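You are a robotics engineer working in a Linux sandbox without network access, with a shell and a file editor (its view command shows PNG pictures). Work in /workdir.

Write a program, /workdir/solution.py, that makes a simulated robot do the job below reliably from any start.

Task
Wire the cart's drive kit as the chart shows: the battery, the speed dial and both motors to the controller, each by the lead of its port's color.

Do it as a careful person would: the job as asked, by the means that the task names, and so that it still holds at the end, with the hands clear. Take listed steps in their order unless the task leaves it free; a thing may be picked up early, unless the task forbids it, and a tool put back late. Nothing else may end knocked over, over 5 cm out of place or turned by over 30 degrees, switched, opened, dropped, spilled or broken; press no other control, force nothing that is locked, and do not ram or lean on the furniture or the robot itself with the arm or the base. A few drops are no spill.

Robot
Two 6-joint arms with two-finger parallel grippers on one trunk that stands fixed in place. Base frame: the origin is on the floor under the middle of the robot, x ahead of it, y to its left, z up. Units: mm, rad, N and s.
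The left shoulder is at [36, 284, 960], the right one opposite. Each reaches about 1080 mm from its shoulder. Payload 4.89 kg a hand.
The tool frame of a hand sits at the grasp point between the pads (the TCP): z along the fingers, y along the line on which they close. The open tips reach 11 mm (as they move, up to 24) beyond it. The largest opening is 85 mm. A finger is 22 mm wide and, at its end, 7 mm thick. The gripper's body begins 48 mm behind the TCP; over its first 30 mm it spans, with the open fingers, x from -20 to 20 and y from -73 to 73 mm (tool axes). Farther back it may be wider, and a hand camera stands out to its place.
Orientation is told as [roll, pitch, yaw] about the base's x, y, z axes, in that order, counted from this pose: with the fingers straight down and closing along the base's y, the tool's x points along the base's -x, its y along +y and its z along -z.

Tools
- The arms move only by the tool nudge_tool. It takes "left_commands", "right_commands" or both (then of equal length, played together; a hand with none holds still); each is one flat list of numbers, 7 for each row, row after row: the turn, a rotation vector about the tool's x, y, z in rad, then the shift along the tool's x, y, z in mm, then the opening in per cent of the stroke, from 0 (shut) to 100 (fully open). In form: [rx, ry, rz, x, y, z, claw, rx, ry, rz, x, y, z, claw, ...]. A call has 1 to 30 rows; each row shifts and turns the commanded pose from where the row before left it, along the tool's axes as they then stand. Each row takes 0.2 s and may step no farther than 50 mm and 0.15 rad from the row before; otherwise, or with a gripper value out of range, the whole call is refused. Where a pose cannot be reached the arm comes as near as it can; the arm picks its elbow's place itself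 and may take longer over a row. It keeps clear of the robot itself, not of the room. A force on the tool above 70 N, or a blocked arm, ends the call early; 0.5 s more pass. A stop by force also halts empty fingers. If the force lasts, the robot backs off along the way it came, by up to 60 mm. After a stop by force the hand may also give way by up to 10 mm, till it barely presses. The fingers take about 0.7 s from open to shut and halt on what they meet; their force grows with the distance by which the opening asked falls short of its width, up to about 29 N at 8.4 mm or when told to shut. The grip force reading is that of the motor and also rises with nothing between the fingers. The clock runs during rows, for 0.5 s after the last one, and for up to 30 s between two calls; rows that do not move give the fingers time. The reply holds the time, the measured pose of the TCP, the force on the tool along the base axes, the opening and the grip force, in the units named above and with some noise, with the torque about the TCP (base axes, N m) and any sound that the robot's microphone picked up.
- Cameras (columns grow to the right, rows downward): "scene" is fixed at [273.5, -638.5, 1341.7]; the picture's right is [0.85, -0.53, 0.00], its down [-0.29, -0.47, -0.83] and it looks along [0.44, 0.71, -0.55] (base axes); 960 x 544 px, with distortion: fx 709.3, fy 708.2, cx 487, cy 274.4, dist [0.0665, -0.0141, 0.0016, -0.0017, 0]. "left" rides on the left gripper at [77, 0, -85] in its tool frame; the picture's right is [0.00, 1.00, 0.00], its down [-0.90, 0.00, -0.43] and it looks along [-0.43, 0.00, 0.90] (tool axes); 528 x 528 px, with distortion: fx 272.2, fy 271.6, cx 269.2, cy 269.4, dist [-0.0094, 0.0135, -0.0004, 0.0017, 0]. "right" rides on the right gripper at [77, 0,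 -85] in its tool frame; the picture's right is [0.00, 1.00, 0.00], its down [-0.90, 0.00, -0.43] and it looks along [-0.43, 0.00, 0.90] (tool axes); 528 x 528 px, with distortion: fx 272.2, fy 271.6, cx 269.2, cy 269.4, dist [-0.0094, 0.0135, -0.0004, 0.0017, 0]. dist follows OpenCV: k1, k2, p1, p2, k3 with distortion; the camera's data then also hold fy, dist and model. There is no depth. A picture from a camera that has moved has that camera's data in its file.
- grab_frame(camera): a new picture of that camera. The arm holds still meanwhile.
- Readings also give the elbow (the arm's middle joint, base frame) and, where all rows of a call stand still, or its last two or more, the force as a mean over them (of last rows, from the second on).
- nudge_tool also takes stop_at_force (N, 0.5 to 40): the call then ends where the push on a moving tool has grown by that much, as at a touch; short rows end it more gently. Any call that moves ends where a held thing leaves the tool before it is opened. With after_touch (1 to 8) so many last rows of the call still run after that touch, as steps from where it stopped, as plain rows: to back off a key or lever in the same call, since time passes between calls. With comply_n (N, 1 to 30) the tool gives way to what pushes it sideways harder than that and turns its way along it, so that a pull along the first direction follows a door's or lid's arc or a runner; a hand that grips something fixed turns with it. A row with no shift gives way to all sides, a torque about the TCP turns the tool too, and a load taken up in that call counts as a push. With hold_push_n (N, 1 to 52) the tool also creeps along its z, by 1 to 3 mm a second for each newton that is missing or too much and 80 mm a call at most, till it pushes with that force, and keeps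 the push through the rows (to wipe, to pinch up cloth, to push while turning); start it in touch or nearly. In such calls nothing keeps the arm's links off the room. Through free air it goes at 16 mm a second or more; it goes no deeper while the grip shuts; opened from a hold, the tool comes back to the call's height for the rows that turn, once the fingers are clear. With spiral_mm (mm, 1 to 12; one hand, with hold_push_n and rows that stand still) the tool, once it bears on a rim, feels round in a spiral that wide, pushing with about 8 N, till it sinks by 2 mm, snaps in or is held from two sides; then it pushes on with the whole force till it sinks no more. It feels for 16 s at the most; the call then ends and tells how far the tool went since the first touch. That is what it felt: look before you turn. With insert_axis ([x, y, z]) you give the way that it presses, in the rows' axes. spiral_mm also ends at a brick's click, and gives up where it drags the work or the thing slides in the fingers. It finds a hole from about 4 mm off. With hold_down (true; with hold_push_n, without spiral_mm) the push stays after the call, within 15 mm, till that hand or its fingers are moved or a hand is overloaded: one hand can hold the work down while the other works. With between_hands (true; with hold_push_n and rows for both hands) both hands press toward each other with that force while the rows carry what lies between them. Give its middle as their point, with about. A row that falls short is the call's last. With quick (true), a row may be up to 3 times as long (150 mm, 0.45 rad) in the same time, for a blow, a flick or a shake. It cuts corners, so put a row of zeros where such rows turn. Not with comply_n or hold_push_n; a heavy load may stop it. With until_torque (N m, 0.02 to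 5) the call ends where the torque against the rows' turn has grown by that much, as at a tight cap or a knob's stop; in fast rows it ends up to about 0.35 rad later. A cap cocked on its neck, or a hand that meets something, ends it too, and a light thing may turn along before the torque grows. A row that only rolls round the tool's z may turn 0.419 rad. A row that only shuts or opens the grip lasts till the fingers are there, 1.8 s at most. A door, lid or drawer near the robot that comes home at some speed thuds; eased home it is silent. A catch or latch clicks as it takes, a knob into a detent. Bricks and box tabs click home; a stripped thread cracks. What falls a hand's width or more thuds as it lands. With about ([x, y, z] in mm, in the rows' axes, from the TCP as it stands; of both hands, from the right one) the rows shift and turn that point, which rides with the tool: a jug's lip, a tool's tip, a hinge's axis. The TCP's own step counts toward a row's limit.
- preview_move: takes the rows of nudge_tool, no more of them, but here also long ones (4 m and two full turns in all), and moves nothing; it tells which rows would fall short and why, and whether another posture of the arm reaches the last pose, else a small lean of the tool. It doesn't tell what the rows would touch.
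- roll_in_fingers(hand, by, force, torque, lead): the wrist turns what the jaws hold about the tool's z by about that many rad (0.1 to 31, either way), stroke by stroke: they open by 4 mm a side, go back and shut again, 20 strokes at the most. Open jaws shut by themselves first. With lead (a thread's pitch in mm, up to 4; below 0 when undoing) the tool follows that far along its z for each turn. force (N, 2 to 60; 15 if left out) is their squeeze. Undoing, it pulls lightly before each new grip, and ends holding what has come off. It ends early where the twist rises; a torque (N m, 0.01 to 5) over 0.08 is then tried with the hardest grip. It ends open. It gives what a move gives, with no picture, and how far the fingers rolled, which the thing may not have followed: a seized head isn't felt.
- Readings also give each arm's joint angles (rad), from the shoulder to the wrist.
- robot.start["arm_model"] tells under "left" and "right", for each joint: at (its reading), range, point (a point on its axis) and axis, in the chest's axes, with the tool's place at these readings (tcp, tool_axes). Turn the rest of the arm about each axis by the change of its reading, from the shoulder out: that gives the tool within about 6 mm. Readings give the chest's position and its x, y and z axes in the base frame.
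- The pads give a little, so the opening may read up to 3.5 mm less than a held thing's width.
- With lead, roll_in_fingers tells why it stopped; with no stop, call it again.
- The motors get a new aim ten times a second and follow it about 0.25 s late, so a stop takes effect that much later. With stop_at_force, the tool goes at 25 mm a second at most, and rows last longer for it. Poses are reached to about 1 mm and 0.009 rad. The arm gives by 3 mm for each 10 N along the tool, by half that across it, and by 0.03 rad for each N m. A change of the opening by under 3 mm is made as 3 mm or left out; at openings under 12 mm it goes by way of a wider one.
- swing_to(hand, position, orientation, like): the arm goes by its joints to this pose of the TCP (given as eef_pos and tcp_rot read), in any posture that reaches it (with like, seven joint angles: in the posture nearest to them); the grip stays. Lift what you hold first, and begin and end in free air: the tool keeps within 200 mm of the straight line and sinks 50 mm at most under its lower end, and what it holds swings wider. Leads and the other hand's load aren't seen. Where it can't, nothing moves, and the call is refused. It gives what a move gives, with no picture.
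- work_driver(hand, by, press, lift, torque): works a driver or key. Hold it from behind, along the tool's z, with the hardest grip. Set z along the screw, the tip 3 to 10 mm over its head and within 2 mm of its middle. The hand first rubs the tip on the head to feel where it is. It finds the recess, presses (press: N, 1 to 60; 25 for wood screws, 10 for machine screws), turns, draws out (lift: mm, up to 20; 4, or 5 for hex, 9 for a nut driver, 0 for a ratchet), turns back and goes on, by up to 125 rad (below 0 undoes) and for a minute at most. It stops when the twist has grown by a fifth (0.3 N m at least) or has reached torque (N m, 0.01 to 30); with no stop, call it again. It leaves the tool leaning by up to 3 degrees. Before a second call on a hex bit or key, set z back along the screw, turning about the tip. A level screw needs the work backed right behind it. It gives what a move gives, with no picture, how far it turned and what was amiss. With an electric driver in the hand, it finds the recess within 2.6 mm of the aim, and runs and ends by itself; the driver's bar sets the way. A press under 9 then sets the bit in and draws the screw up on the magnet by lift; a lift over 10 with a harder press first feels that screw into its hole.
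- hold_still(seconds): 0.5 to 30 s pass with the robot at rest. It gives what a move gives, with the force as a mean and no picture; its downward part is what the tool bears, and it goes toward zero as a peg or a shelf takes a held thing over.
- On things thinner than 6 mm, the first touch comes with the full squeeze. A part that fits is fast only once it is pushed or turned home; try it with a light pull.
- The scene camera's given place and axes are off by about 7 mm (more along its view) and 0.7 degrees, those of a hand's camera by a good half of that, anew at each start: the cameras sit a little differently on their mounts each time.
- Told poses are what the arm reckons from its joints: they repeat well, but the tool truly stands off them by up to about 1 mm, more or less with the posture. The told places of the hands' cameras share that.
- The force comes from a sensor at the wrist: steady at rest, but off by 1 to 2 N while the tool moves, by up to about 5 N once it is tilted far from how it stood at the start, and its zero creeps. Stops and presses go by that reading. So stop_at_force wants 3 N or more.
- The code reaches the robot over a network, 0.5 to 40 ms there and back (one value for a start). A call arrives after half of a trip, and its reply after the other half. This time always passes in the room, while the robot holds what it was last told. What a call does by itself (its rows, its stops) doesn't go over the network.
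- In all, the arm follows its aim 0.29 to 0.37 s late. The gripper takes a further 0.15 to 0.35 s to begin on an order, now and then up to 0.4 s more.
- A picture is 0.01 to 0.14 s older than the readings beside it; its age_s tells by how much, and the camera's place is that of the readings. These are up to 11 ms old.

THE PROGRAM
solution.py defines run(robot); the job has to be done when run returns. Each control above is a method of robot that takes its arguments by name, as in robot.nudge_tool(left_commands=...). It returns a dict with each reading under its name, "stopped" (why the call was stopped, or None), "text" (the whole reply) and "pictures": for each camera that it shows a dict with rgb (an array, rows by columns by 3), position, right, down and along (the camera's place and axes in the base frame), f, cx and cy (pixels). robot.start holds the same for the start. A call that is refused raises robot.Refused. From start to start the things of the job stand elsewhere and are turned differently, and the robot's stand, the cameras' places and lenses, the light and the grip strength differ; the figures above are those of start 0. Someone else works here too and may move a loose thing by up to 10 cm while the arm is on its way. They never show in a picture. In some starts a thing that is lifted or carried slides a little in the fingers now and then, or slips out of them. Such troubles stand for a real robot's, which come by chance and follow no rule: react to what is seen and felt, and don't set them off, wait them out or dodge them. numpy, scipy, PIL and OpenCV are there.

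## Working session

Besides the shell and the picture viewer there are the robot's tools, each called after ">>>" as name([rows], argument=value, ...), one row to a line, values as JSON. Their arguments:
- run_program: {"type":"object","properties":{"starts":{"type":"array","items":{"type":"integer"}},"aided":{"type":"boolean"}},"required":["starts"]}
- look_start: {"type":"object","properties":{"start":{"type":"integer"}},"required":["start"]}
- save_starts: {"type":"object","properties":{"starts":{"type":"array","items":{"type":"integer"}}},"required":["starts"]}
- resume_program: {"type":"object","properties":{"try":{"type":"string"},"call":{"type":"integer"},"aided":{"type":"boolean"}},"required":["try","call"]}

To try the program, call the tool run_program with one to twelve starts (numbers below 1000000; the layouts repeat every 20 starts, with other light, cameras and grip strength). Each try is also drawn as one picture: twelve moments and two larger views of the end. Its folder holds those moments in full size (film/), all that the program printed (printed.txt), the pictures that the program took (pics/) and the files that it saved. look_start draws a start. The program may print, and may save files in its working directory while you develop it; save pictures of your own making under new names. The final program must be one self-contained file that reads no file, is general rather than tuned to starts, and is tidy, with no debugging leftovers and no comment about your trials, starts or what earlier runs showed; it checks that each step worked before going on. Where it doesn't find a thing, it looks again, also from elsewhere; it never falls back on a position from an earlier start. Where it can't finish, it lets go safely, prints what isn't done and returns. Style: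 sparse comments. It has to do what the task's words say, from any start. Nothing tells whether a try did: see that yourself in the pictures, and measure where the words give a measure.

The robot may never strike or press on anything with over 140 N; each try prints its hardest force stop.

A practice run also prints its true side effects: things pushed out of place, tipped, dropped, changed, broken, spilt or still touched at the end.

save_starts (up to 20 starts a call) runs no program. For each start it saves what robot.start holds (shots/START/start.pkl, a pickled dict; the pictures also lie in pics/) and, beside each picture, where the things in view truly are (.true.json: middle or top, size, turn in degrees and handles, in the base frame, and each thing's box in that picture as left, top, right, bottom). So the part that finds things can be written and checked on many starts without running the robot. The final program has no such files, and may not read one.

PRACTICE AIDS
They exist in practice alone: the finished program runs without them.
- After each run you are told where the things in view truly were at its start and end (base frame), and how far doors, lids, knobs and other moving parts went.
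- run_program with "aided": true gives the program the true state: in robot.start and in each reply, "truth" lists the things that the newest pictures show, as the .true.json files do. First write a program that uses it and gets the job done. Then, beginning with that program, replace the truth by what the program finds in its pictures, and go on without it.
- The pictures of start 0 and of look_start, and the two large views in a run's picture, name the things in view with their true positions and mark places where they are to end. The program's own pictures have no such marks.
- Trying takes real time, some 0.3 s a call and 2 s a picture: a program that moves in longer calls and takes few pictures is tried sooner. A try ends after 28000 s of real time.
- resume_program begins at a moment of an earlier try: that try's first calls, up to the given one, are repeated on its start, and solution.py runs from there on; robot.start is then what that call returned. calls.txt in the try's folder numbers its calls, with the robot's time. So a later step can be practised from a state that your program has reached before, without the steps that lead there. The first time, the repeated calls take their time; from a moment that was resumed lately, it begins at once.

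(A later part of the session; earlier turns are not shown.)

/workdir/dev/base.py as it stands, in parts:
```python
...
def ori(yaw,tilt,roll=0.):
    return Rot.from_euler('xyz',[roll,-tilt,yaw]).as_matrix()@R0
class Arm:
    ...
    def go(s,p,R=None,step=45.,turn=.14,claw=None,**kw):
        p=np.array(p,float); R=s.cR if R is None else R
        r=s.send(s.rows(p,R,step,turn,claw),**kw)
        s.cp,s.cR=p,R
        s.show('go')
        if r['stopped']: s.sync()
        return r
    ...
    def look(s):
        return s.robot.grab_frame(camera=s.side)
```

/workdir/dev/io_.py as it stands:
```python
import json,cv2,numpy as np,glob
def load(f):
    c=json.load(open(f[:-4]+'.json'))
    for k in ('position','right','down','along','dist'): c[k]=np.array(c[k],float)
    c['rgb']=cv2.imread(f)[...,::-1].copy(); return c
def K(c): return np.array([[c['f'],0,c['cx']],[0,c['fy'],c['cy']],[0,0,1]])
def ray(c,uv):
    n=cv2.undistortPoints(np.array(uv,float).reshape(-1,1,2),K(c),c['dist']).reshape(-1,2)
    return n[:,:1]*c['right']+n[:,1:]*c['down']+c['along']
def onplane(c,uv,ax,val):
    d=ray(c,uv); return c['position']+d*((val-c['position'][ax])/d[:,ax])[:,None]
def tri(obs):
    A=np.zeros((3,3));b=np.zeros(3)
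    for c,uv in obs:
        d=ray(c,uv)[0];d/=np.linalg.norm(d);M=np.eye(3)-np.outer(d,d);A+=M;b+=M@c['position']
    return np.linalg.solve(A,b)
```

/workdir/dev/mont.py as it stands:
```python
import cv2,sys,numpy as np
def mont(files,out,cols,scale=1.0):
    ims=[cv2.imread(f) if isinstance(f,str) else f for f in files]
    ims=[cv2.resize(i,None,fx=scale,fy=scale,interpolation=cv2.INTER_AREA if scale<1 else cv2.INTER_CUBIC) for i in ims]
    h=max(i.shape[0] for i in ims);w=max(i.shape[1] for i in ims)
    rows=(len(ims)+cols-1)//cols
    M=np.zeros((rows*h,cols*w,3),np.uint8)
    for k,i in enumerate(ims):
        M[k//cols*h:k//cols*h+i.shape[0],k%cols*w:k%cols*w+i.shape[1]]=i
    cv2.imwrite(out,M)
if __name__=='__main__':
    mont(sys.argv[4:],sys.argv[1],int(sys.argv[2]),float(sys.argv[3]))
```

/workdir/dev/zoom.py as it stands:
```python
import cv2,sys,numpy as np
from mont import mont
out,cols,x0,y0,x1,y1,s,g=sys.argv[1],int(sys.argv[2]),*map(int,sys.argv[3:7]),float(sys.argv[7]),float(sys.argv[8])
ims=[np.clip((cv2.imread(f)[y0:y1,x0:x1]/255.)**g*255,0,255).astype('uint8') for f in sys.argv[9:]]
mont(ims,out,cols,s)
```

```bash
cd /workdir; cut -c1-260 runs/005_start0/printed.txt | sed 's/stopped in row.*asked/STOP/' | grep -v '^right\|^left\|^chest'; python3 dev/zoom.py v/a.jpg 5 232 270 312 420 4 0.55 runs/005_start0/pics/*_right.png
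```

```text
go 15.8 [752.1, -264.9, 795.4] err [0.1 0.5 0.2] [-0.002 -0.004 -0.   ] F [-1.0, 0.5, 0.3] gap 12.9 28.4 []
OFF (0, 0)
go 16.7 [751.9, -265.1, 795.3] err [-0.1  0.3  0.1] [-0.002 -0.004 -0.   ] F [-0.8, 0.6, 0.1] gap 12.9 28.6 []
go 20.2 [766.1, -265.4, 796.3] err [-7.9  0.   1.1] [0.    0.011 0.001] F [-3.0, 0.4, 0.4] gap 12.9 28.6 ['heard: snap', "STOP; the commanded pose now lies on the row's line, as f
go 21.9 [749.4, -265.8, 795.2] err [ 0.4 -0.4  0. ] [ 0.003 -0.008 -0.002] F [0.1, 0.8, 0.4] gap 12.9 28.9 ['heard: pop']
OFF (1.3, 0)
go 22.8 [752.9, -264.1, 795.2] err [ 0.9 -0.   0. ] [ 0.002 -0.007 -0.002] F [-0.5, 0.8, 0.7] gap 12.9 28.8 []
go 26.3 [765.8, -264.8, 795.4] err [-8.2 -0.7  0.2] [ 0.008 -0.001  0.003] F [-3.7, -2.8, 1.0] gap 12.9 28.4 ['heard: snap', "STOP; the commanded pose now lies on the row's line, 
go 28.0 [750.0, -263.7, 794.9] err [ 1.   0.4 -0.3] [-0.005 -0.008 -0.007] F [0.2, 0.2, 0.3] gap 12.9 28.9 ['heard: pop']
OFF (-1.3, 0)
go 28.9 [752.8, -266.7, 794.1] err [ 0.8  0.  -1.1] [-0.005 -0.008 -0.007] F [-0.6, 1.2, -0.2] gap 12.9 28.7 []
go 32.4 [765.7, -265.4, 795.4] err [-8.3  1.3  0.2] [-0.006 -0.005 -0.005] F [-1.9, -0.4, 2.0] gap 12.9 29.2 ['heard: snap', "STOP; the commanded pose now lies on the row's line, 
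go 34.1 [749.6, -267.7, 794.4] err [ 0.6 -1.  -0.8] [ 0.    -0.005  0.   ] F [-0.3, 0.0, 0.4] gap 12.9 28.5 ['heard: pop']
OFF (0, 1.3)
go 35.0 [752.7, -266.1, 795.9] err [ 0.7 -0.7 -0.6] [-0.002 -0.005 -0.   ] F [-0.1, -0.2, 0.0] gap 12.9 29.3 []
go 38.5 [766.1, -265.4, 795.8] err [-7.9  0.  -0.7] [-0.004  0.006  0.   ] F [-1.8, 0.0, -0.6] gap 12.9 29.1 ['heard: snap', "STOP; the commanded pose now lies on the row's line, 
go 40.2 [749.1, -266.3, 796.4] err [ 0.1 -0.9 -0.1] [ 0.004 -0.012 -0.005] F [0.0, 0.1, 0.6] gap 12.9 29.1 ['heard: pop']
OFF (0, -1.3)
go 41.1 [752.3, -266.7, 793.7] err [ 0.3 -1.3 -0.2] [ 0.004 -0.01  -0.003] F [-0.5, 0.8, -0.2] gap 12.9 28.2 []
go 44.6 [765.7, -265.5, 795.1] err [-8.3 -0.1  1.2] [ 0.001 -0.005 -0.003] F [-1.8, -0.8, 0.7] gap 12.9 27.8 ['heard: snap', "STOP; the commanded pose now lies on the row's line, 
go 46.3 [749.2, -266.2, 793.6] err [ 0.2 -0.8 -0.3] [ 0.003 -0.005  0.002] F [0.4, -0.3, 0.8] gap 12.9 28.6 ['heard: pop']
OFF (2.2, 0)
go 47.2 [752.2, -263.9, 794.5] err [ 0.2 -0.7 -0.7] [ 0.003 -0.005  0.002] F [-0.8, 0.0, 0.8] gap 12.9 28.8 []
go 50.7 [765.9, -264.7, 795.2] err [-8.1 -1.5  0. ] [0.005 0.004 0.007] F [-3.0, -1.9, -0.8] gap 12.9 28.8 ['heard: snap', "STOP; the commanded pose now lies on the row's line, as
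go 52.4 [749.6, -262.3, 795.0] err [ 0.6  0.9 -0.2] [-0.001 -0.008 -0.003] F [0.3, 0.2, 0.1] gap 12.9 28.7 ['heard: pop']
OFF (-2.2, 0)
go 53.3 [752.7, -266.7, 795.0] err [ 0.7  0.9 -0.2] [-0.001 -0.008 -0.003] F [-1.4, 0.3, -0.3] gap 12.9 28.8 []
go 56.9 [765.9, -265.5, 795.1] err [-8.1  2.1 -0.1] [-0.005  0.004 -0.005] F [-3.5, 0.3, 1.2] gap 12.9 28.4 ['heard: snap', "STOP; the commanded pose now lies on the row's line, a
go 58.6 [749.9, -268.5, 795.7] err [ 0.9 -0.9  0.5] [ 0.004 -0.01  -0.003] F [-0.4, -0.2, 0.0] gap 12.9 28.6 ['heard: pop']
OFF (0, 2.2)
go 59.5 [752.6, -266.4, 797.7] err [ 0.6 -1.   0.3] [ 0.004 -0.01  -0.003] F [0.5, 0.3, -0.2] gap 12.9 28.5 []
go 63.0 [766.1, -265.4, 795.9] err [-7.9  0.  -1.5] [-0.001  0.005 -0.004] F [-3.5, 1.9, -2.2] gap 12.9 28.3 ['heard: snap', "STOP; the commanded pose now lies on the row's line, 
go 64.8 [749.0, -266.5, 799.0] err [ 0.  -1.1  1.6] [ 0.004 -0.015  0.002] F [-1.0, -0.1, 0.6] gap 12.9 29.3 ['heard: pop']
OFF (0, -2.2)
go 65.7 [752.1, -267.0, 795.2] err [ 0.1 -1.6  2.2] [ 0.004 -0.015  0.002] F [-1.1, 0.5, 0.4] gap 12.9 28.5 []
go 68.7 [764.9, -265.6, 795.5] err [-9.1 -0.2  2.5] [-0.001 -0.01  -0.004] F [7.3, 2.1, -2.0] gap 12.9 28.4 ['heard: snap', "STOP; the commanded pose now lies on the row's line, a
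go 70.6 [746.7, -266.0, 792.5] err [-2.3 -0.6 -0.5] [ 0.003 -0.001  0.005] F [-0.3, -0.2, 0.3] gap 12.9 28.9 ['heard: pop']
OFF (0, 3)
go 71.5 [749.4, -266.7, 798.1] err [-2.6 -1.3 -0.1] [ 0.003 -0.005  0.005] F [-0.9, -0.1, -0.8] gap 12.9 29.0 []
go 75.2 [766.4, -265.3, 796.3] err [-7.6  0.1 -1.9] [0.001 0.012 0.004] F [-15.5, 1.3, -1.7] gap 13.2 29.0 ['heard: snap']
go 77.3 [746.3, -266.5, 798.1] err [-2.7 -1.1 -0.1] [ 0.002 -0.005  0.005] F [-0.1, -0.2, 0.2] gap 13.2 28.7 ['heard: pop']
OFF (0, -3)
go 78.2 [749.7, -266.4, 792.6] err [-2.3 -1.   0.4] [ 0.002 -0.005  0.005] F [-1.3, -0.1, 0.2] gap 12.9 29.0 []
go 80.8 [756.8, -266.2, 792.1] err [-17.2  -0.8  -0.1] [ 0.001 -0.     0.005] F [-2.3, 0.0, 0.1] gap 12.9 28.4 ["STOP; the commanded pose now lies on the row's line, as far along 
go 81.9 [749.7, -265.9, 792.5] err [ 0.7 -0.5  0.3] [ 0.002 -0.002  0.007] F [-0.5, -0.4, 0.2] gap 12.9 28.7 []
SPIRAL (3, 0)
go 82.9 [752.1, -263.0, 795.2] err [ 0.1 -0.6  0. ] [ 0.001 -0.001  0.005] F [-0.6, -0.1, 0.1] gap 12.9 28.7 []
spiral 88.3 [767.6, -264.4, 798.0] err [15.6 -2.   2.8] [0.025 0.082 0.003] F [-4.0, 0.0, 0.4] gap 12.9 28.3 ['the right tool went since the first touch: [10.7, -2.2, 2.7]', 'heard: snap', 'stopped in row 5 (right hand): it sank and bears again, or is held fro
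gripper_force: 28.3
the right tool went since the first touch: [10.7, -2.2, 2.7]
heard: snap
stopped in row 5 (right hand): it sank and bears again, or is held from two sides; the commanded pose is now the measured one
go 90.0 [749.5, -262.5, 794.6] err [ 0.5 -0.1 -0.6] [-0.003 -0.    -0.002] F [0.1, 0.2, 0.6] gap 12.9 29.3 ['heard: pop']
SPIRAL (0, 3.5)
go 90.9 [752.7, -265.4, 798.1] err [ 0.7  0.  -0.6] [-0.003  0.002 -0.002] F [-1.7, 0.0, 0.3] gap 12.9 29.0 []
spiral 95.7 [768.1, -265.4, 798.7] err [16.1  0.   0. ] [ 0.003  0.091 -0.007] F [-2.9, -0.1, -0.2] gap 12.9 28.9 ['the right tool went since the first touch: [8.7, 0.1, 2.0]', 'heard: snap', 'stopped in row 5 (right hand): it sank and bears again, or is held 
t_gripper_force: 28.9
the right tool went since the first touch: [8.7, 0.1, 2.0]
heard: snap
stopped in row 5 (right hand): it sank and bears again, or is held from two sides; the commanded pose is now the measured one
go 97.4 [749.0, -265.2, 798.2] err [ 0.   0.2 -0.5] [ 0.002 -0.     0.   ] F [-0.3, 0.0, -0.4] gap 12.9 29.1 ['heard: pop']
SPIRAL (-2.5, -2.5)
go 98.4 [752.0, -268.1, 792.1] err [ 0.  -0.2 -0.6] [ 0.001 -0.    -0.002] F [-0.2, -0.1, 0.2] gap 12.9 28.5 []
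spiral 106.8 [767.2, -265.4, 797.3] err [15.2  2.5  4.6] [ 0.002  0.053 -0.   ] F [-3.5, 0.2, 0.9] gap 12.9 29.1 ['the right tool went since the first touch: [10.3, 2.4, 5.2]', 'heard: snap', 'stopped in row 5 (right hand): it sank and bears again, or is held 
t_gripper_force: 29.1
the right tool went since the first touch: [10.3, 2.4, 5.2]
heard: snap
stopped in row 5 (right hand): it sank and bears again, or is held from two sides; the commanded pose is now the measured one
go 108.5 [749.2, -267.8, 792.6] err [ 0.2  0.1 -0.1] [-0.002  0.004  0.   ] F [-0.7, 0.0, 0.0] gap 12.9 28.7 ['heard: pop']
```

View /workdir/v/a.jpg

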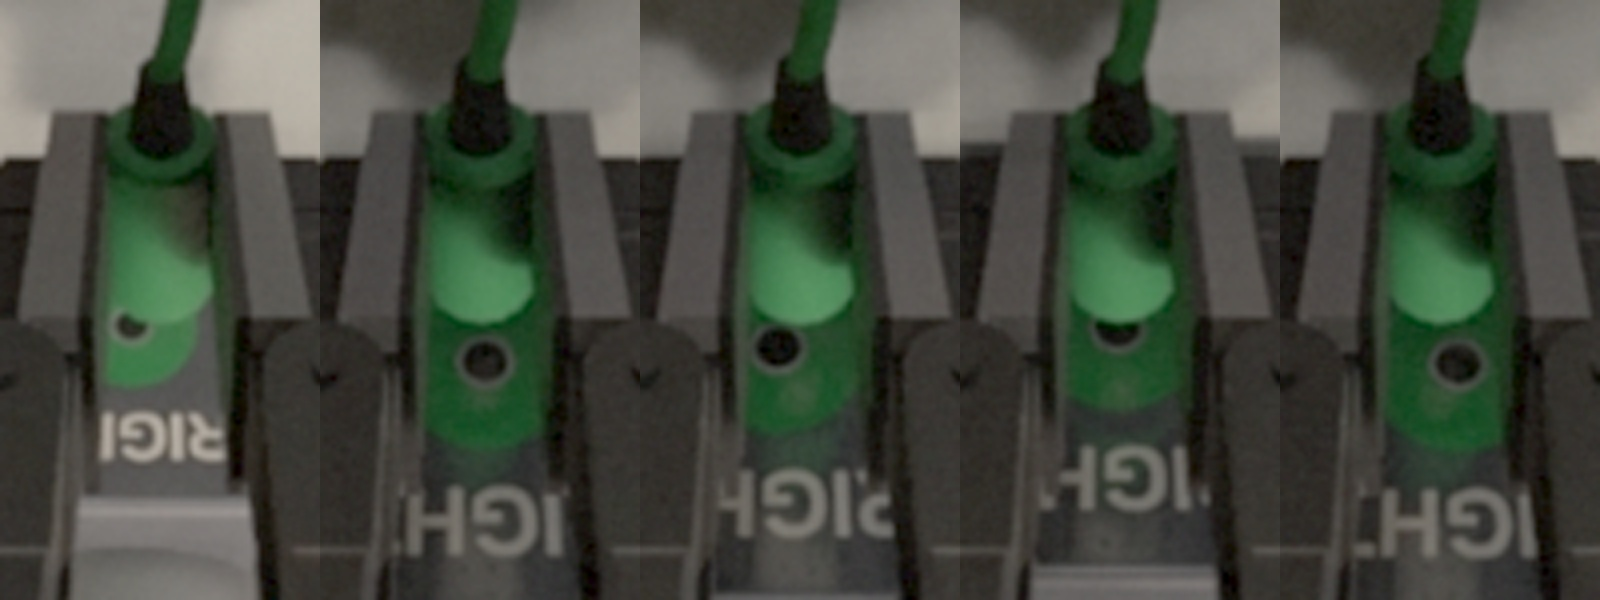

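```bash
cd /workdir/dev; cat >> io_.py <<'E'
def proj(c,P):
    d=np.array(P,float).reshape(-1,3)-c['position']
    q=np.stack([d@c['right'],d@c['down'],d@c['along']],1)
    return cv2.projectPoints(q,np.zeros(3),np.zeros(3),K(c),c['dist'])[0].reshape(-1,2)
E
python3 - <<'E'
from io_ import *
from mont import mont
ims=[]
for s in range(20):
  for side in ('left','right'):
    f=f'../shots/{s}/pics/000_{side}.png';c=load(f);T=json.load(open(f[:-4]+'.true.json'))['things']
    g=proj(c,[[x,y,740] for x in range(620,760,10) for y in range(-300,250,10)]).round().astype(int)
    g=g[(g[:,0]>0)&(g[:,0]<528)&(g[:,1]>0)&(g[:,1]<310)]
    w=np.median(c['rgb'][g[:,1],g[:,0]],0)
    out={}
    for t in T:
        if 'plug' in t['name'] and 'box' in t:
            x0,y0,x1,y1=np.clip(t['box'],0,527)
            if y1>315 or x1-x0<12: continue
            p=c['rgb'][y0:y1+1,x0:x1+1].reshape(-1,3)/w
            ch=p.max(1)-p.min(1);m=p[np.argsort(-ch)[:25]].mean(0)
            hsv=cv2.cvtColor(m.astype('float32').reshape(1,1,3),cv2.COLOR_RGB2HSV)[0,0]
            out[t['name'][0]]='%d/%.2f/%.2f'%tuple(hsv)
    if side=='right' or s<5: print(s,side,w,out, round(c['f']))
  ims.append(f'../shots/{s}/pics/000_right.png')
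mont(ims,'../v/a.jpg',5,0.72)
E
```

```text
0 left [140. 125. 107.] {'y': '47/0.82/1.61', 'b': '221/0.70/1.26', 'g': '133/0.58/0.92'} 272
0 right [152. 142. 128.] {'r': '2/0.70/1.24', 'y': '47/0.74/1.47', 'b': '222/0.62/1.31', 'g': '133/0.58/0.96'} 272
1 left [117. 111. 103.] {'r': '1/0.77/0.97', 'y': '47/0.85/1.61', 'g': '134/0.64/0.94'} 272
1 right [162. 152. 143.] {'r': '1/0.64/0.99', 'y': '47/0.72/1.49', 'b': '222/0.57/1.43', 'g': '132/0.48/1.02'} 272
2 left [141. 126. 110.] {'r': '2/0.70/1.38', 'g': '133/0.60/0.96'} 272
2 right [165.  156.5 140. ] {'r': '1/0.67/1.33', 'y': '45/0.73/1.03', 'b': '223/0.54/1.47', 'g': '131/0.54/0.91'} 272
3 left [127. 115.  98.] {'r': '2/0.70/1.25', 'y': '45/0.84/1.35', 'b': '224/0.57/1.55', 'g': '132/0.57/0.86'} 272
3 right [173. 159. 138.] {'r': '1/0.60/1.40', 'y': '47/0.72/1.39', 'b': '223/0.53/1.54', 'g': '136/0.52/0.62'} 272
4 left [159. 147. 124.] {'r': '1/0.66/1.30', 'y': '46/0.87/1.48', 'b': '222/0.69/1.32', 'g': '136/0.52/1.07'} 272
4 right [201. 191. 169.] {'r': '1/0.64/1.14', 'y': '50/0.70/1.21', 'b': '222/0.59/1.38', 'g': '133/0.44/0.98'} 272
5 right [169. 156. 135.] {'r': '1/0.61/1.30', 'y': '44/0.76/1.02', 'b': '224/0.57/1.19', 'g': '132/0.53/0.62'} 272
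6 right [144.  139.5 123. ] {'r': '2/0.68/1.29', 'y': '45/0.79/0.90', 'b': '224/0.63/0.93', 'g': '134/0.60/0.53'} 272
7 right [143. 134. 119.] {'r': '2/0.64/1.02', 'y': '47/0.74/1.49', 'b': '222/0.65/1.09', 'g': '136/0.60/0.62'} 272
8 right [180. 169. 149.] {'y': '47/0.70/1.30', 'g': '132/0.45/0.97'} 272
9 right [161.5 151.  132. ] {'r': '1/0.64/1.28', 'y': '47/0.72/1.30', 'b': '222/0.55/1.36', 'g': '134/0.49/0.72'} 272
10 right [134. 127. 111.] {'r': '1/0.67/1.23', 'y': '46/0.79/1.43', 'b': '223/0.60/1.46', 'g': '133/0.58/0.94'} 272
11 right [169. 157. 138.] {'r': '1/0.59/1.34', 'y': '45/0.75/1.00', 'b': '223/0.59/1.36', 'g': '132/0.47/1.02'} 272
12 right [172. 160. 143.] {'r': '1/0.67/1.23', 'y': '47/0.77/1.33', 'b': '222/0.56/1.41', 'g': '132/0.51/0.94'} 272
13 right [207. 190. 171.] {'y': '49/0.74/1.18', 'g': '133/0.50/0.94'} 272
14 right [173. 161. 137.] {'r': '1/0.67/1.25', 'y': '46/0.75/1.30', 'g': '133/0.48/1.00'} 272
15 right [171. 156. 136.] {'r': '1/0.64/1.27', 'y': '47/0.73/1.37', 'b': '224/0.58/1.11', 'g': '132/0.51/0.93'} 272
16 right [129. 116.  99.] {'r': '1/0.65/1.27', 'y': '46/0.77/1.02', 'b': '223/0.59/1.42', 'g': '131/0.52/0.97'} 272
17 right [156. 145. 126.] {'r': '1/0.63/1.39', 'y': '47/0.70/1.54', 'b': '221/0.69/1.36', 'g': '133/0.49/0.94'} 272
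18 right [154. 147. 132.] {'r': '0/0.58/1.47', 'y': '45/0.73/1.47', 'b': '224/0.56/1.45', 'g': '131/0.47/0.87'} 272
19 right [137. 128. 116.] {'r': '1/0.67/0.98', 'y': '46/0.82/1.15', 'b': '223/0.61/1.27', 'g': '134/0.60/0.64'} 272
```

View /workdir/v/a.jpg

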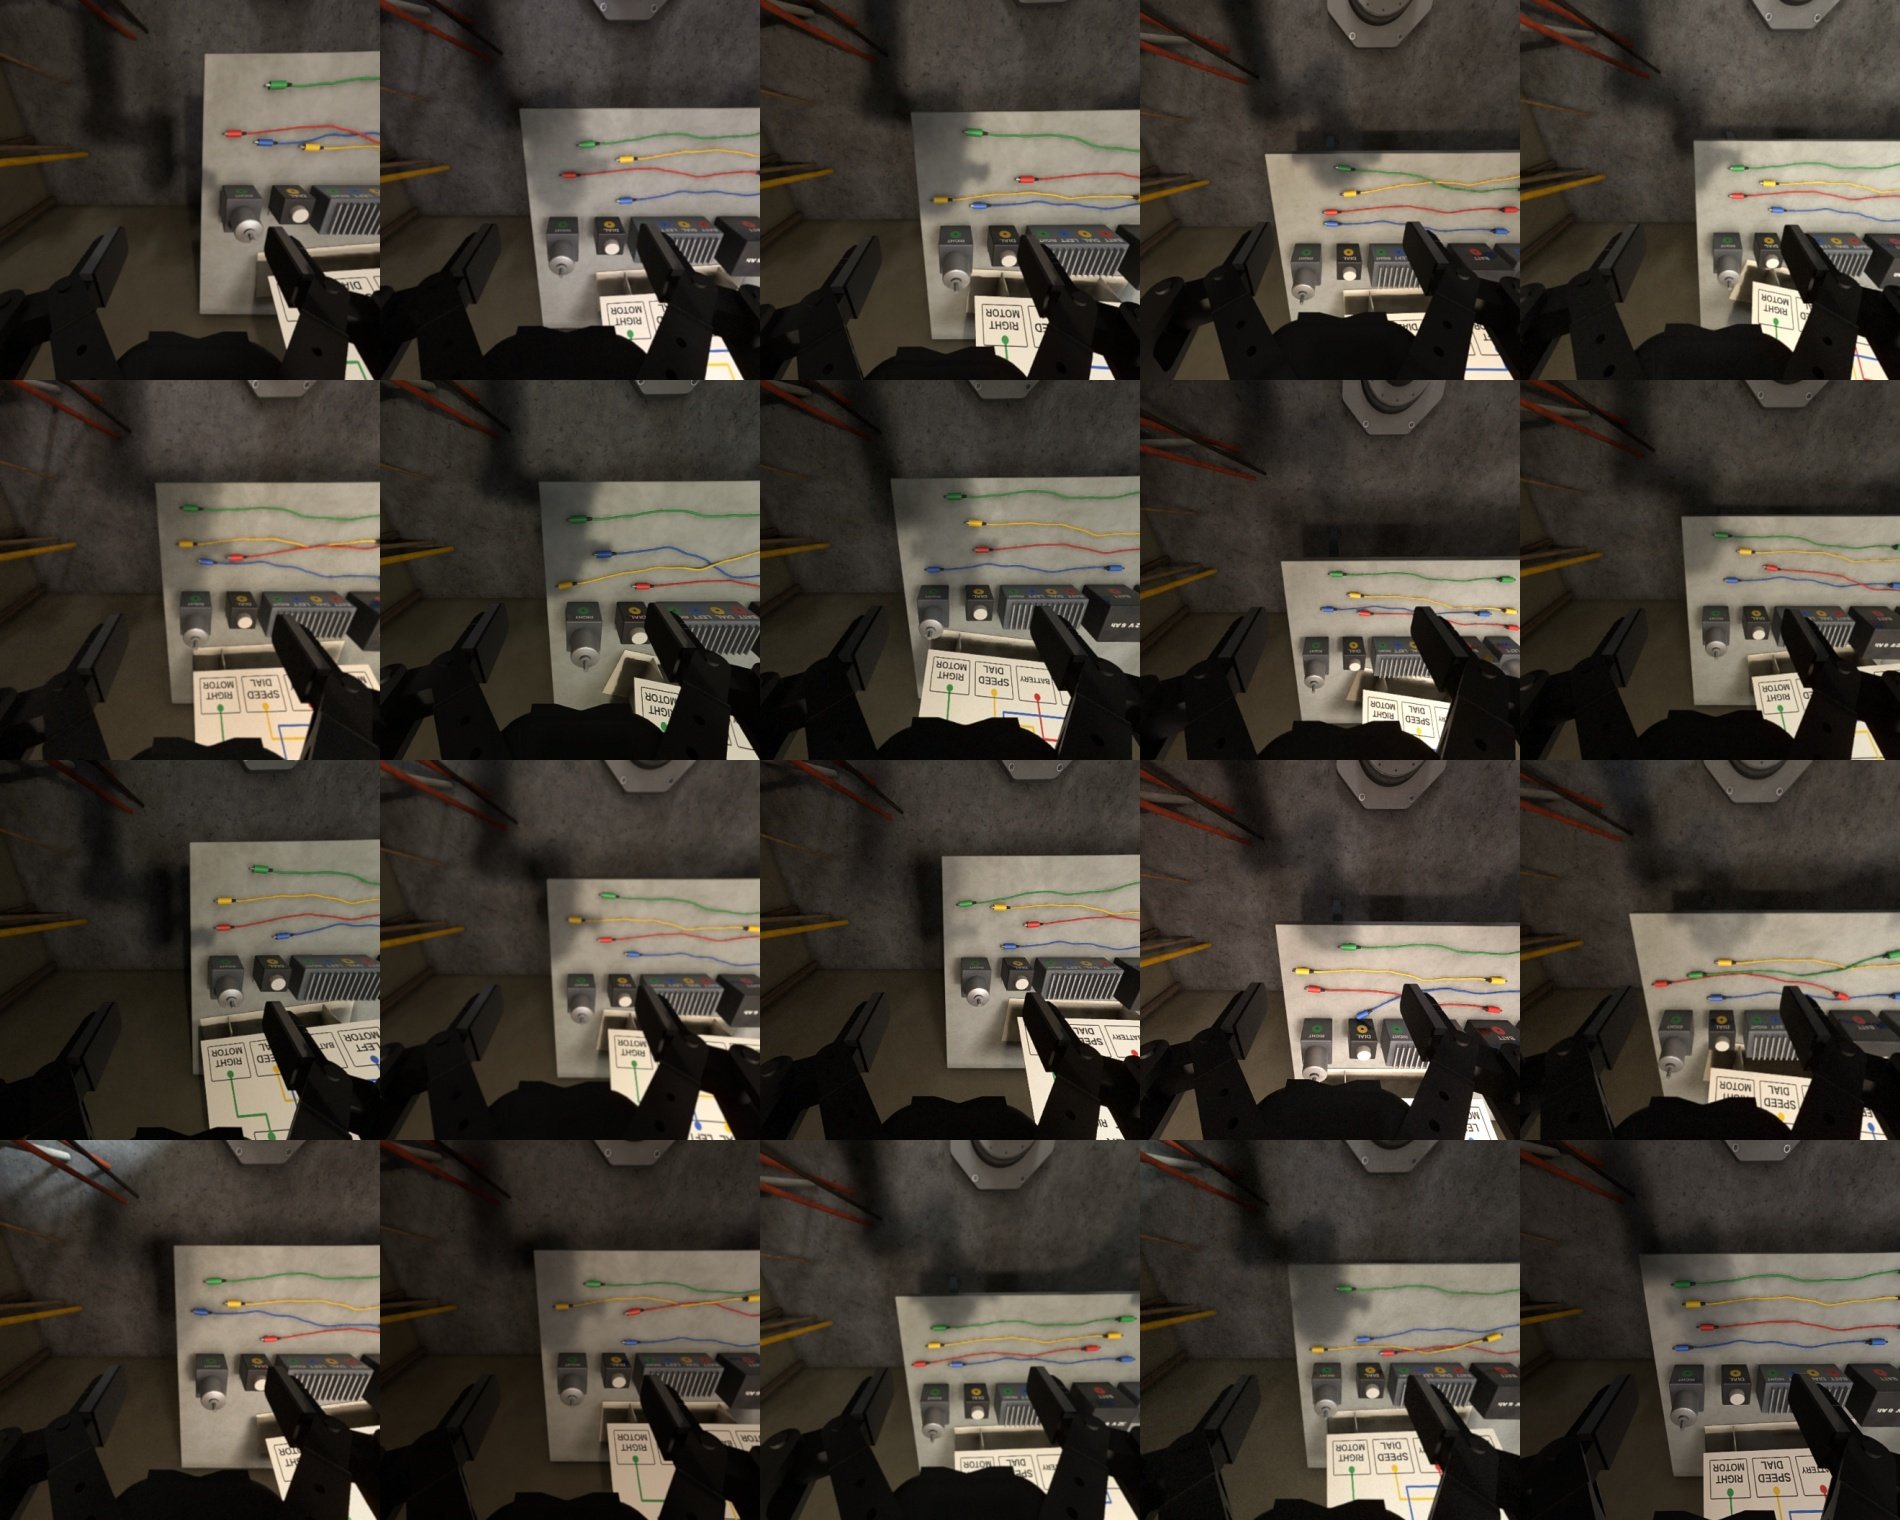

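```bash
cd /workdir; cat dev/base.py > solution.py; cat >> solution.py <<'E'
def run(robot):
    st={'r':robot.start}
    L,A=Arm(robot,'left',st),Arm(robot,'right',st)
    A.go([600,-400,1000],ori(0,0))
    L.go([760,330,860],ori(d(-70),d(25))); L.look()
    L.go([760,330,960],ori(d(-70),d(25))); L.look()
    L.go([600,300,1100],ori(0,0))
    R=ori(0,0,d(90))
    A.go([650,-200,920],R,claw=26)
    A.go([650,0,920],R,claw=26)
    L.go([700,-40,1080],ori(0,0)); L.look()
    R2=R@Rot.from_rotvec([0,0,d(90)]).as_matrix()
    if R2[2,0]>0: R2=R@Rot.from_rotvec([0,0,-d(90)]).as_matrix()
    A.go([650,0,920],R2); L.look()
    A.go([650,60,920],R2); L.look()
    robot.grab_frame(camera='scene')
E
```

```text
(no output)
```

>>> run_program(starts=[0])

```text
start 0: the program ran to its end; ended at 20 s after 15 calls; force stops 0; side effects: none; picture: runs/006_start0/film.png
truly, at the start (base frame, mm): red lead middle [687.0, -74.0, 745.0]; red plug middle [744.0, 127.0, 747.0], turned 155.0 degrees; red plug middle [680.0, -284.0, 746.0], turned 1.0 degrees; yellow lead middle [717.0, 83.0, 743.0]; yellow plug middle [727.0, 294.0, 747.0], turned -3.0 degrees; yellow plug middle [706.0, -129.0, 747.0], turned -3.0 degrees; blue lead middle [685.0, -10.0, 743.0]; blue plug middle [671.0, 201.0, 747.0], turned 2.0 degrees; blue plug middle [697.0, -222.0, 747.0], turned -2.0 degrees; green lead middle [596.0, -3.0, 743.0]; green plug middle [590.0, 208.0, 746.0], turned 1.0 degrees; green plug middle [598.0, -215.0, 746.0], turned -179.0 degrees; new bag bracket middle [710.0, 385.0, 765.0], turned -6.0 degrees; star knob middle [625.0, 460.0, 749.0], turned -90.0 degrees
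truly, at the end (base frame, mm): red lead middle [687.0, -74.0, 745.0]; red plug middle [744.0, 127.0, 747.0], turned 155.0 degrees; red plug middle [680.0, -284.0, 746.0], turned 1.0 degrees; yellow lead middle [717.0, 83.0, 743.0]; yellow plug middle [727.0, 294.0, 747.0], turned -3.0 degrees; yellow plug middle [706.0, -129.0, 747.0], turned -3.0 degrees; blue lead middle [685.0, -10.0, 743.0]; blue plug middle [671.0, 201.0, 747.0], turned 2.0 degrees; blue plug middle [697.0, -222.0, 747.0], turned -2.0 degrees; green lead middle [596.0, -3.0, 743.0]; green plug middle [590.0, 208.0, 746.0], turned 1.0 degrees; green plug middle [598.0, -215.0, 746.0], turned -179.0 degrees; new bag bracket middle [710.0, 385.0, 765.0], turned -6.0 degrees; wiring chart middle [1046.0, 23.0, 911.0], turned -84.0 degrees; star knob middle [625.0, 460.0, 749.0], turned -90.0 degrees
go 1.4 [600.4, -399.4, 999.8] err [ 0.4  0.6 -0.2] [ 0.002 -0.003  0.002] F [0.1, 0.8, 0.6] gap 85.1 0.1 []
go 4.1 [760.0, 330.1, 859.7] err [ 0.   0.1 -0.3] [0.002 0.    0.   ] F [-0.3, -0.3, 0.9] gap 85.1 0.0 []
go 5.4 [759.6, 329.6, 959.6] err [-0.4 -0.4 -0.4] [-0.001  0.    -0.002] F [-0.4, 0.1, 0.5] gap 85.1 0.1 []
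go 8.1 [599.6, 300.2, 1099.9] err [-0.4  0.2 -0.1] [-0.002 -0.007  0.004] F [0.0, 0.3, -0.2] gap 85.1 0.0 []
go 11.2 [651.2, -199.5, 920.1] err [1.2 0.5 0.1] [ 0.002 -0.005 -0.002] F [-1.0, -2.8, -0.7] gap 22.4 0.1 []
go 12.9 [650.3, 0.3, 919.6] err [ 0.3  0.3 -0.4] [-0.002  0.    -0.002] F [-0.3, -2.9, -1.6] gap 22.4 0.1 []
go 15.2 [699.2, -40.1, 1079.8] err [-0.8 -0.1 -0.2] [-0.005 -0.004  0.005] F [-0.2, 0.2, -0.3] gap 85.1 0.1 []
go 18.4 [650.2, 0.2, 920.0] err [0.2 0.2 0. ] [ 0.002 -0.008  0.001] F [-1.0, -1.8, -1.2] gap 22.4 0.0 []
go 19.7 [651.2, 60.6, 920.3] err [1.2 0.6 0.3] [-0.    -0.01   0.002] F [-1.4, -2.8, -1.6] gap 22.4 0.1 []
```

```bash
cd /workdir; ls runs/006_start0/pics/*.png; python3 dev/zoom.py v/a.jpg 3 0 0 528 528 1.2 0.6 $(ls runs/006_start0/pics/*_left.png | tail -n +2)
```

```text
runs/006_start0/pics/000_left.png
runs/006_start0/pics/000_right.png
runs/006_start0/pics/000_scene.png
runs/006_start0/pics/003_left.png
runs/006_start0/pics/006_left.png
runs/006_start0/pics/012_left.png
runs/006_start0/pics/015_left.png
runs/006_start0/pics/017_left.png
runs/006_start0/pics/018_scene.png
```

View /workdir/v/a.jpg

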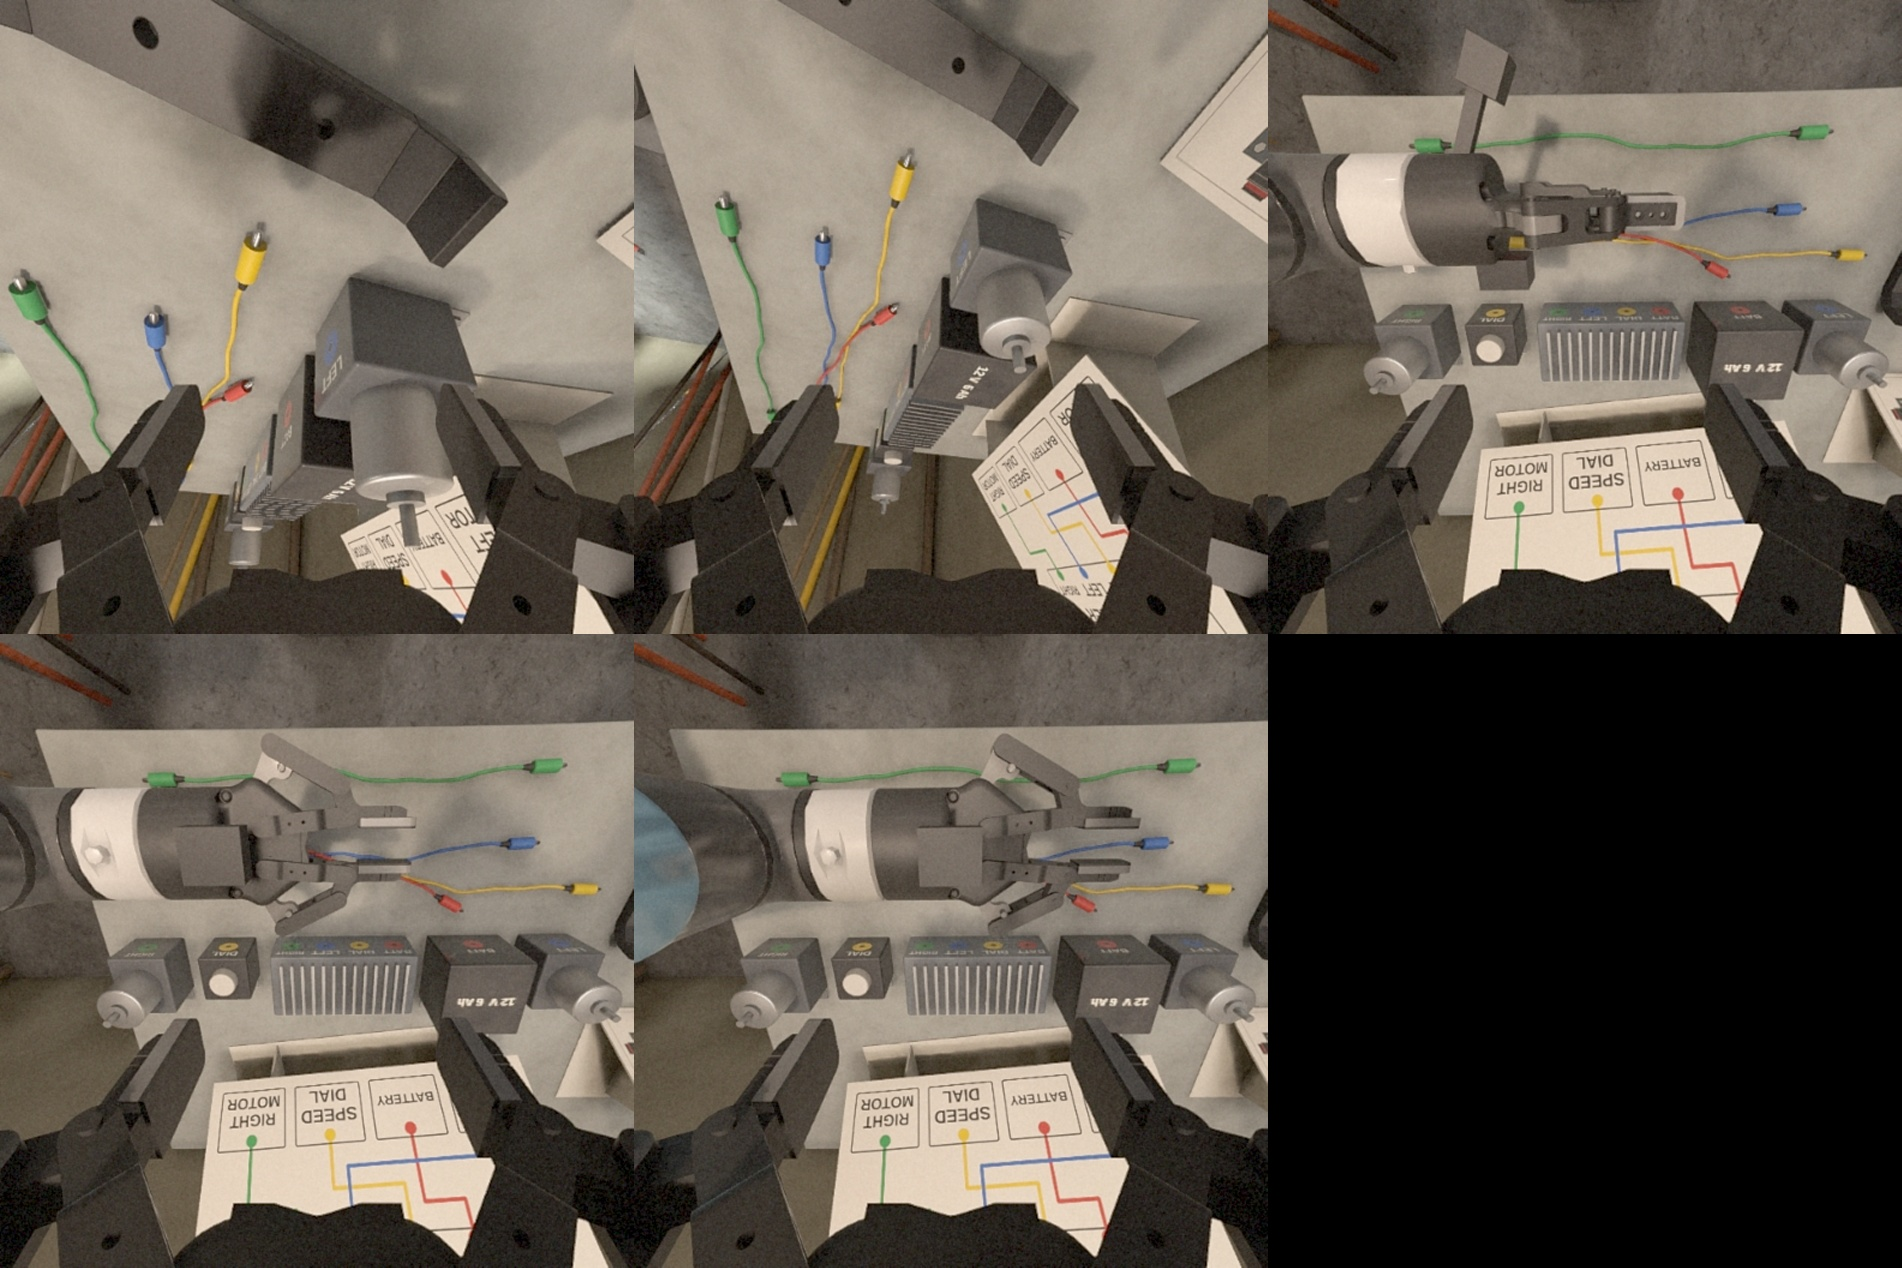

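```bash
cd /workdir/dev; python3 - <<'E'
from io_ import *
from mont import mont
P='../runs/006_start0/pics/'
ims=[]
for k,y0 in ((12,0.3),(17,60.6)):
    c=load(P+f'{k:03d}_left.png')
    s=5
    zz,xx=np.meshgrid(np.arange(-190,40,1/s),np.arange(-110,80,1/s))
    uv=proj(c,np.stack([650.5+xx,y0+zz,920+0*xx],-1)).reshape(*xx.shape,2).astype('float32')
    im=cv2.remap(c['rgb'][...,::-1].copy(),uv[...,0],uv[...,1],cv2.INTER_CUBIC)
    im=np.clip((im/255.)**.6*255,0,255).astype('uint8')
    for z in range(-180,40,20):
        cv2.line(im,((z+190)*s,0),((z+190)*s,2000),(0,255,255),1);cv2.putText(im,str(z),((z+190)*s+2,15),0,.6,(0,0,255),2)
    for x in range(-100,80,20):
        cv2.line(im,(0,(x+110)*s),(2000,(x+110)*s),(0,255,255),1);cv2.putText(im,str(x),(0,(x+110)*s-2),0,.6,(0,0,255),2)
    ims.append(im)
mont(ims,'../v/a.jpg',2,.8)
c={k:load(P+f'{k:03d}_left.png') for k in (3,6,12,15)}
def q(x,y,col,row): return [((x-634*col)+.5)/1.2-.5,((y-634*row)+.5)/1.2-.5]
print('shaft top',tri([(c[3],q(410,543,0,0)),(c[6],q(1021,370,1,0)),(c[12],q(1880,385,2,0))]))
print('cyl top',tri([(c[3],q(402,483,0,0)),(c[6],q(1018,338,1,0)),(c[12],q(1864,368,2,0))]))
print('knob',tri([(c[3],q(250,526,0,0)),(c[6],q(891,460,1,0)),(c[12],q(1489,350,2,0))]))
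print(onplane(c[3],[q(356,480,0,0),q(452,485,0,0)],2,865))
E
```

```text
shaft top [831.45614637 261.03790455 884.92756051]
cyl top [829.68321894 264.23286058 858.53905318]
knob [ 818.27799079 -161.94336869  825.67638509]
[[791.31942136 287.28623487 865.        ]
 [836.46580045 294.68045369 865.        ]]
```

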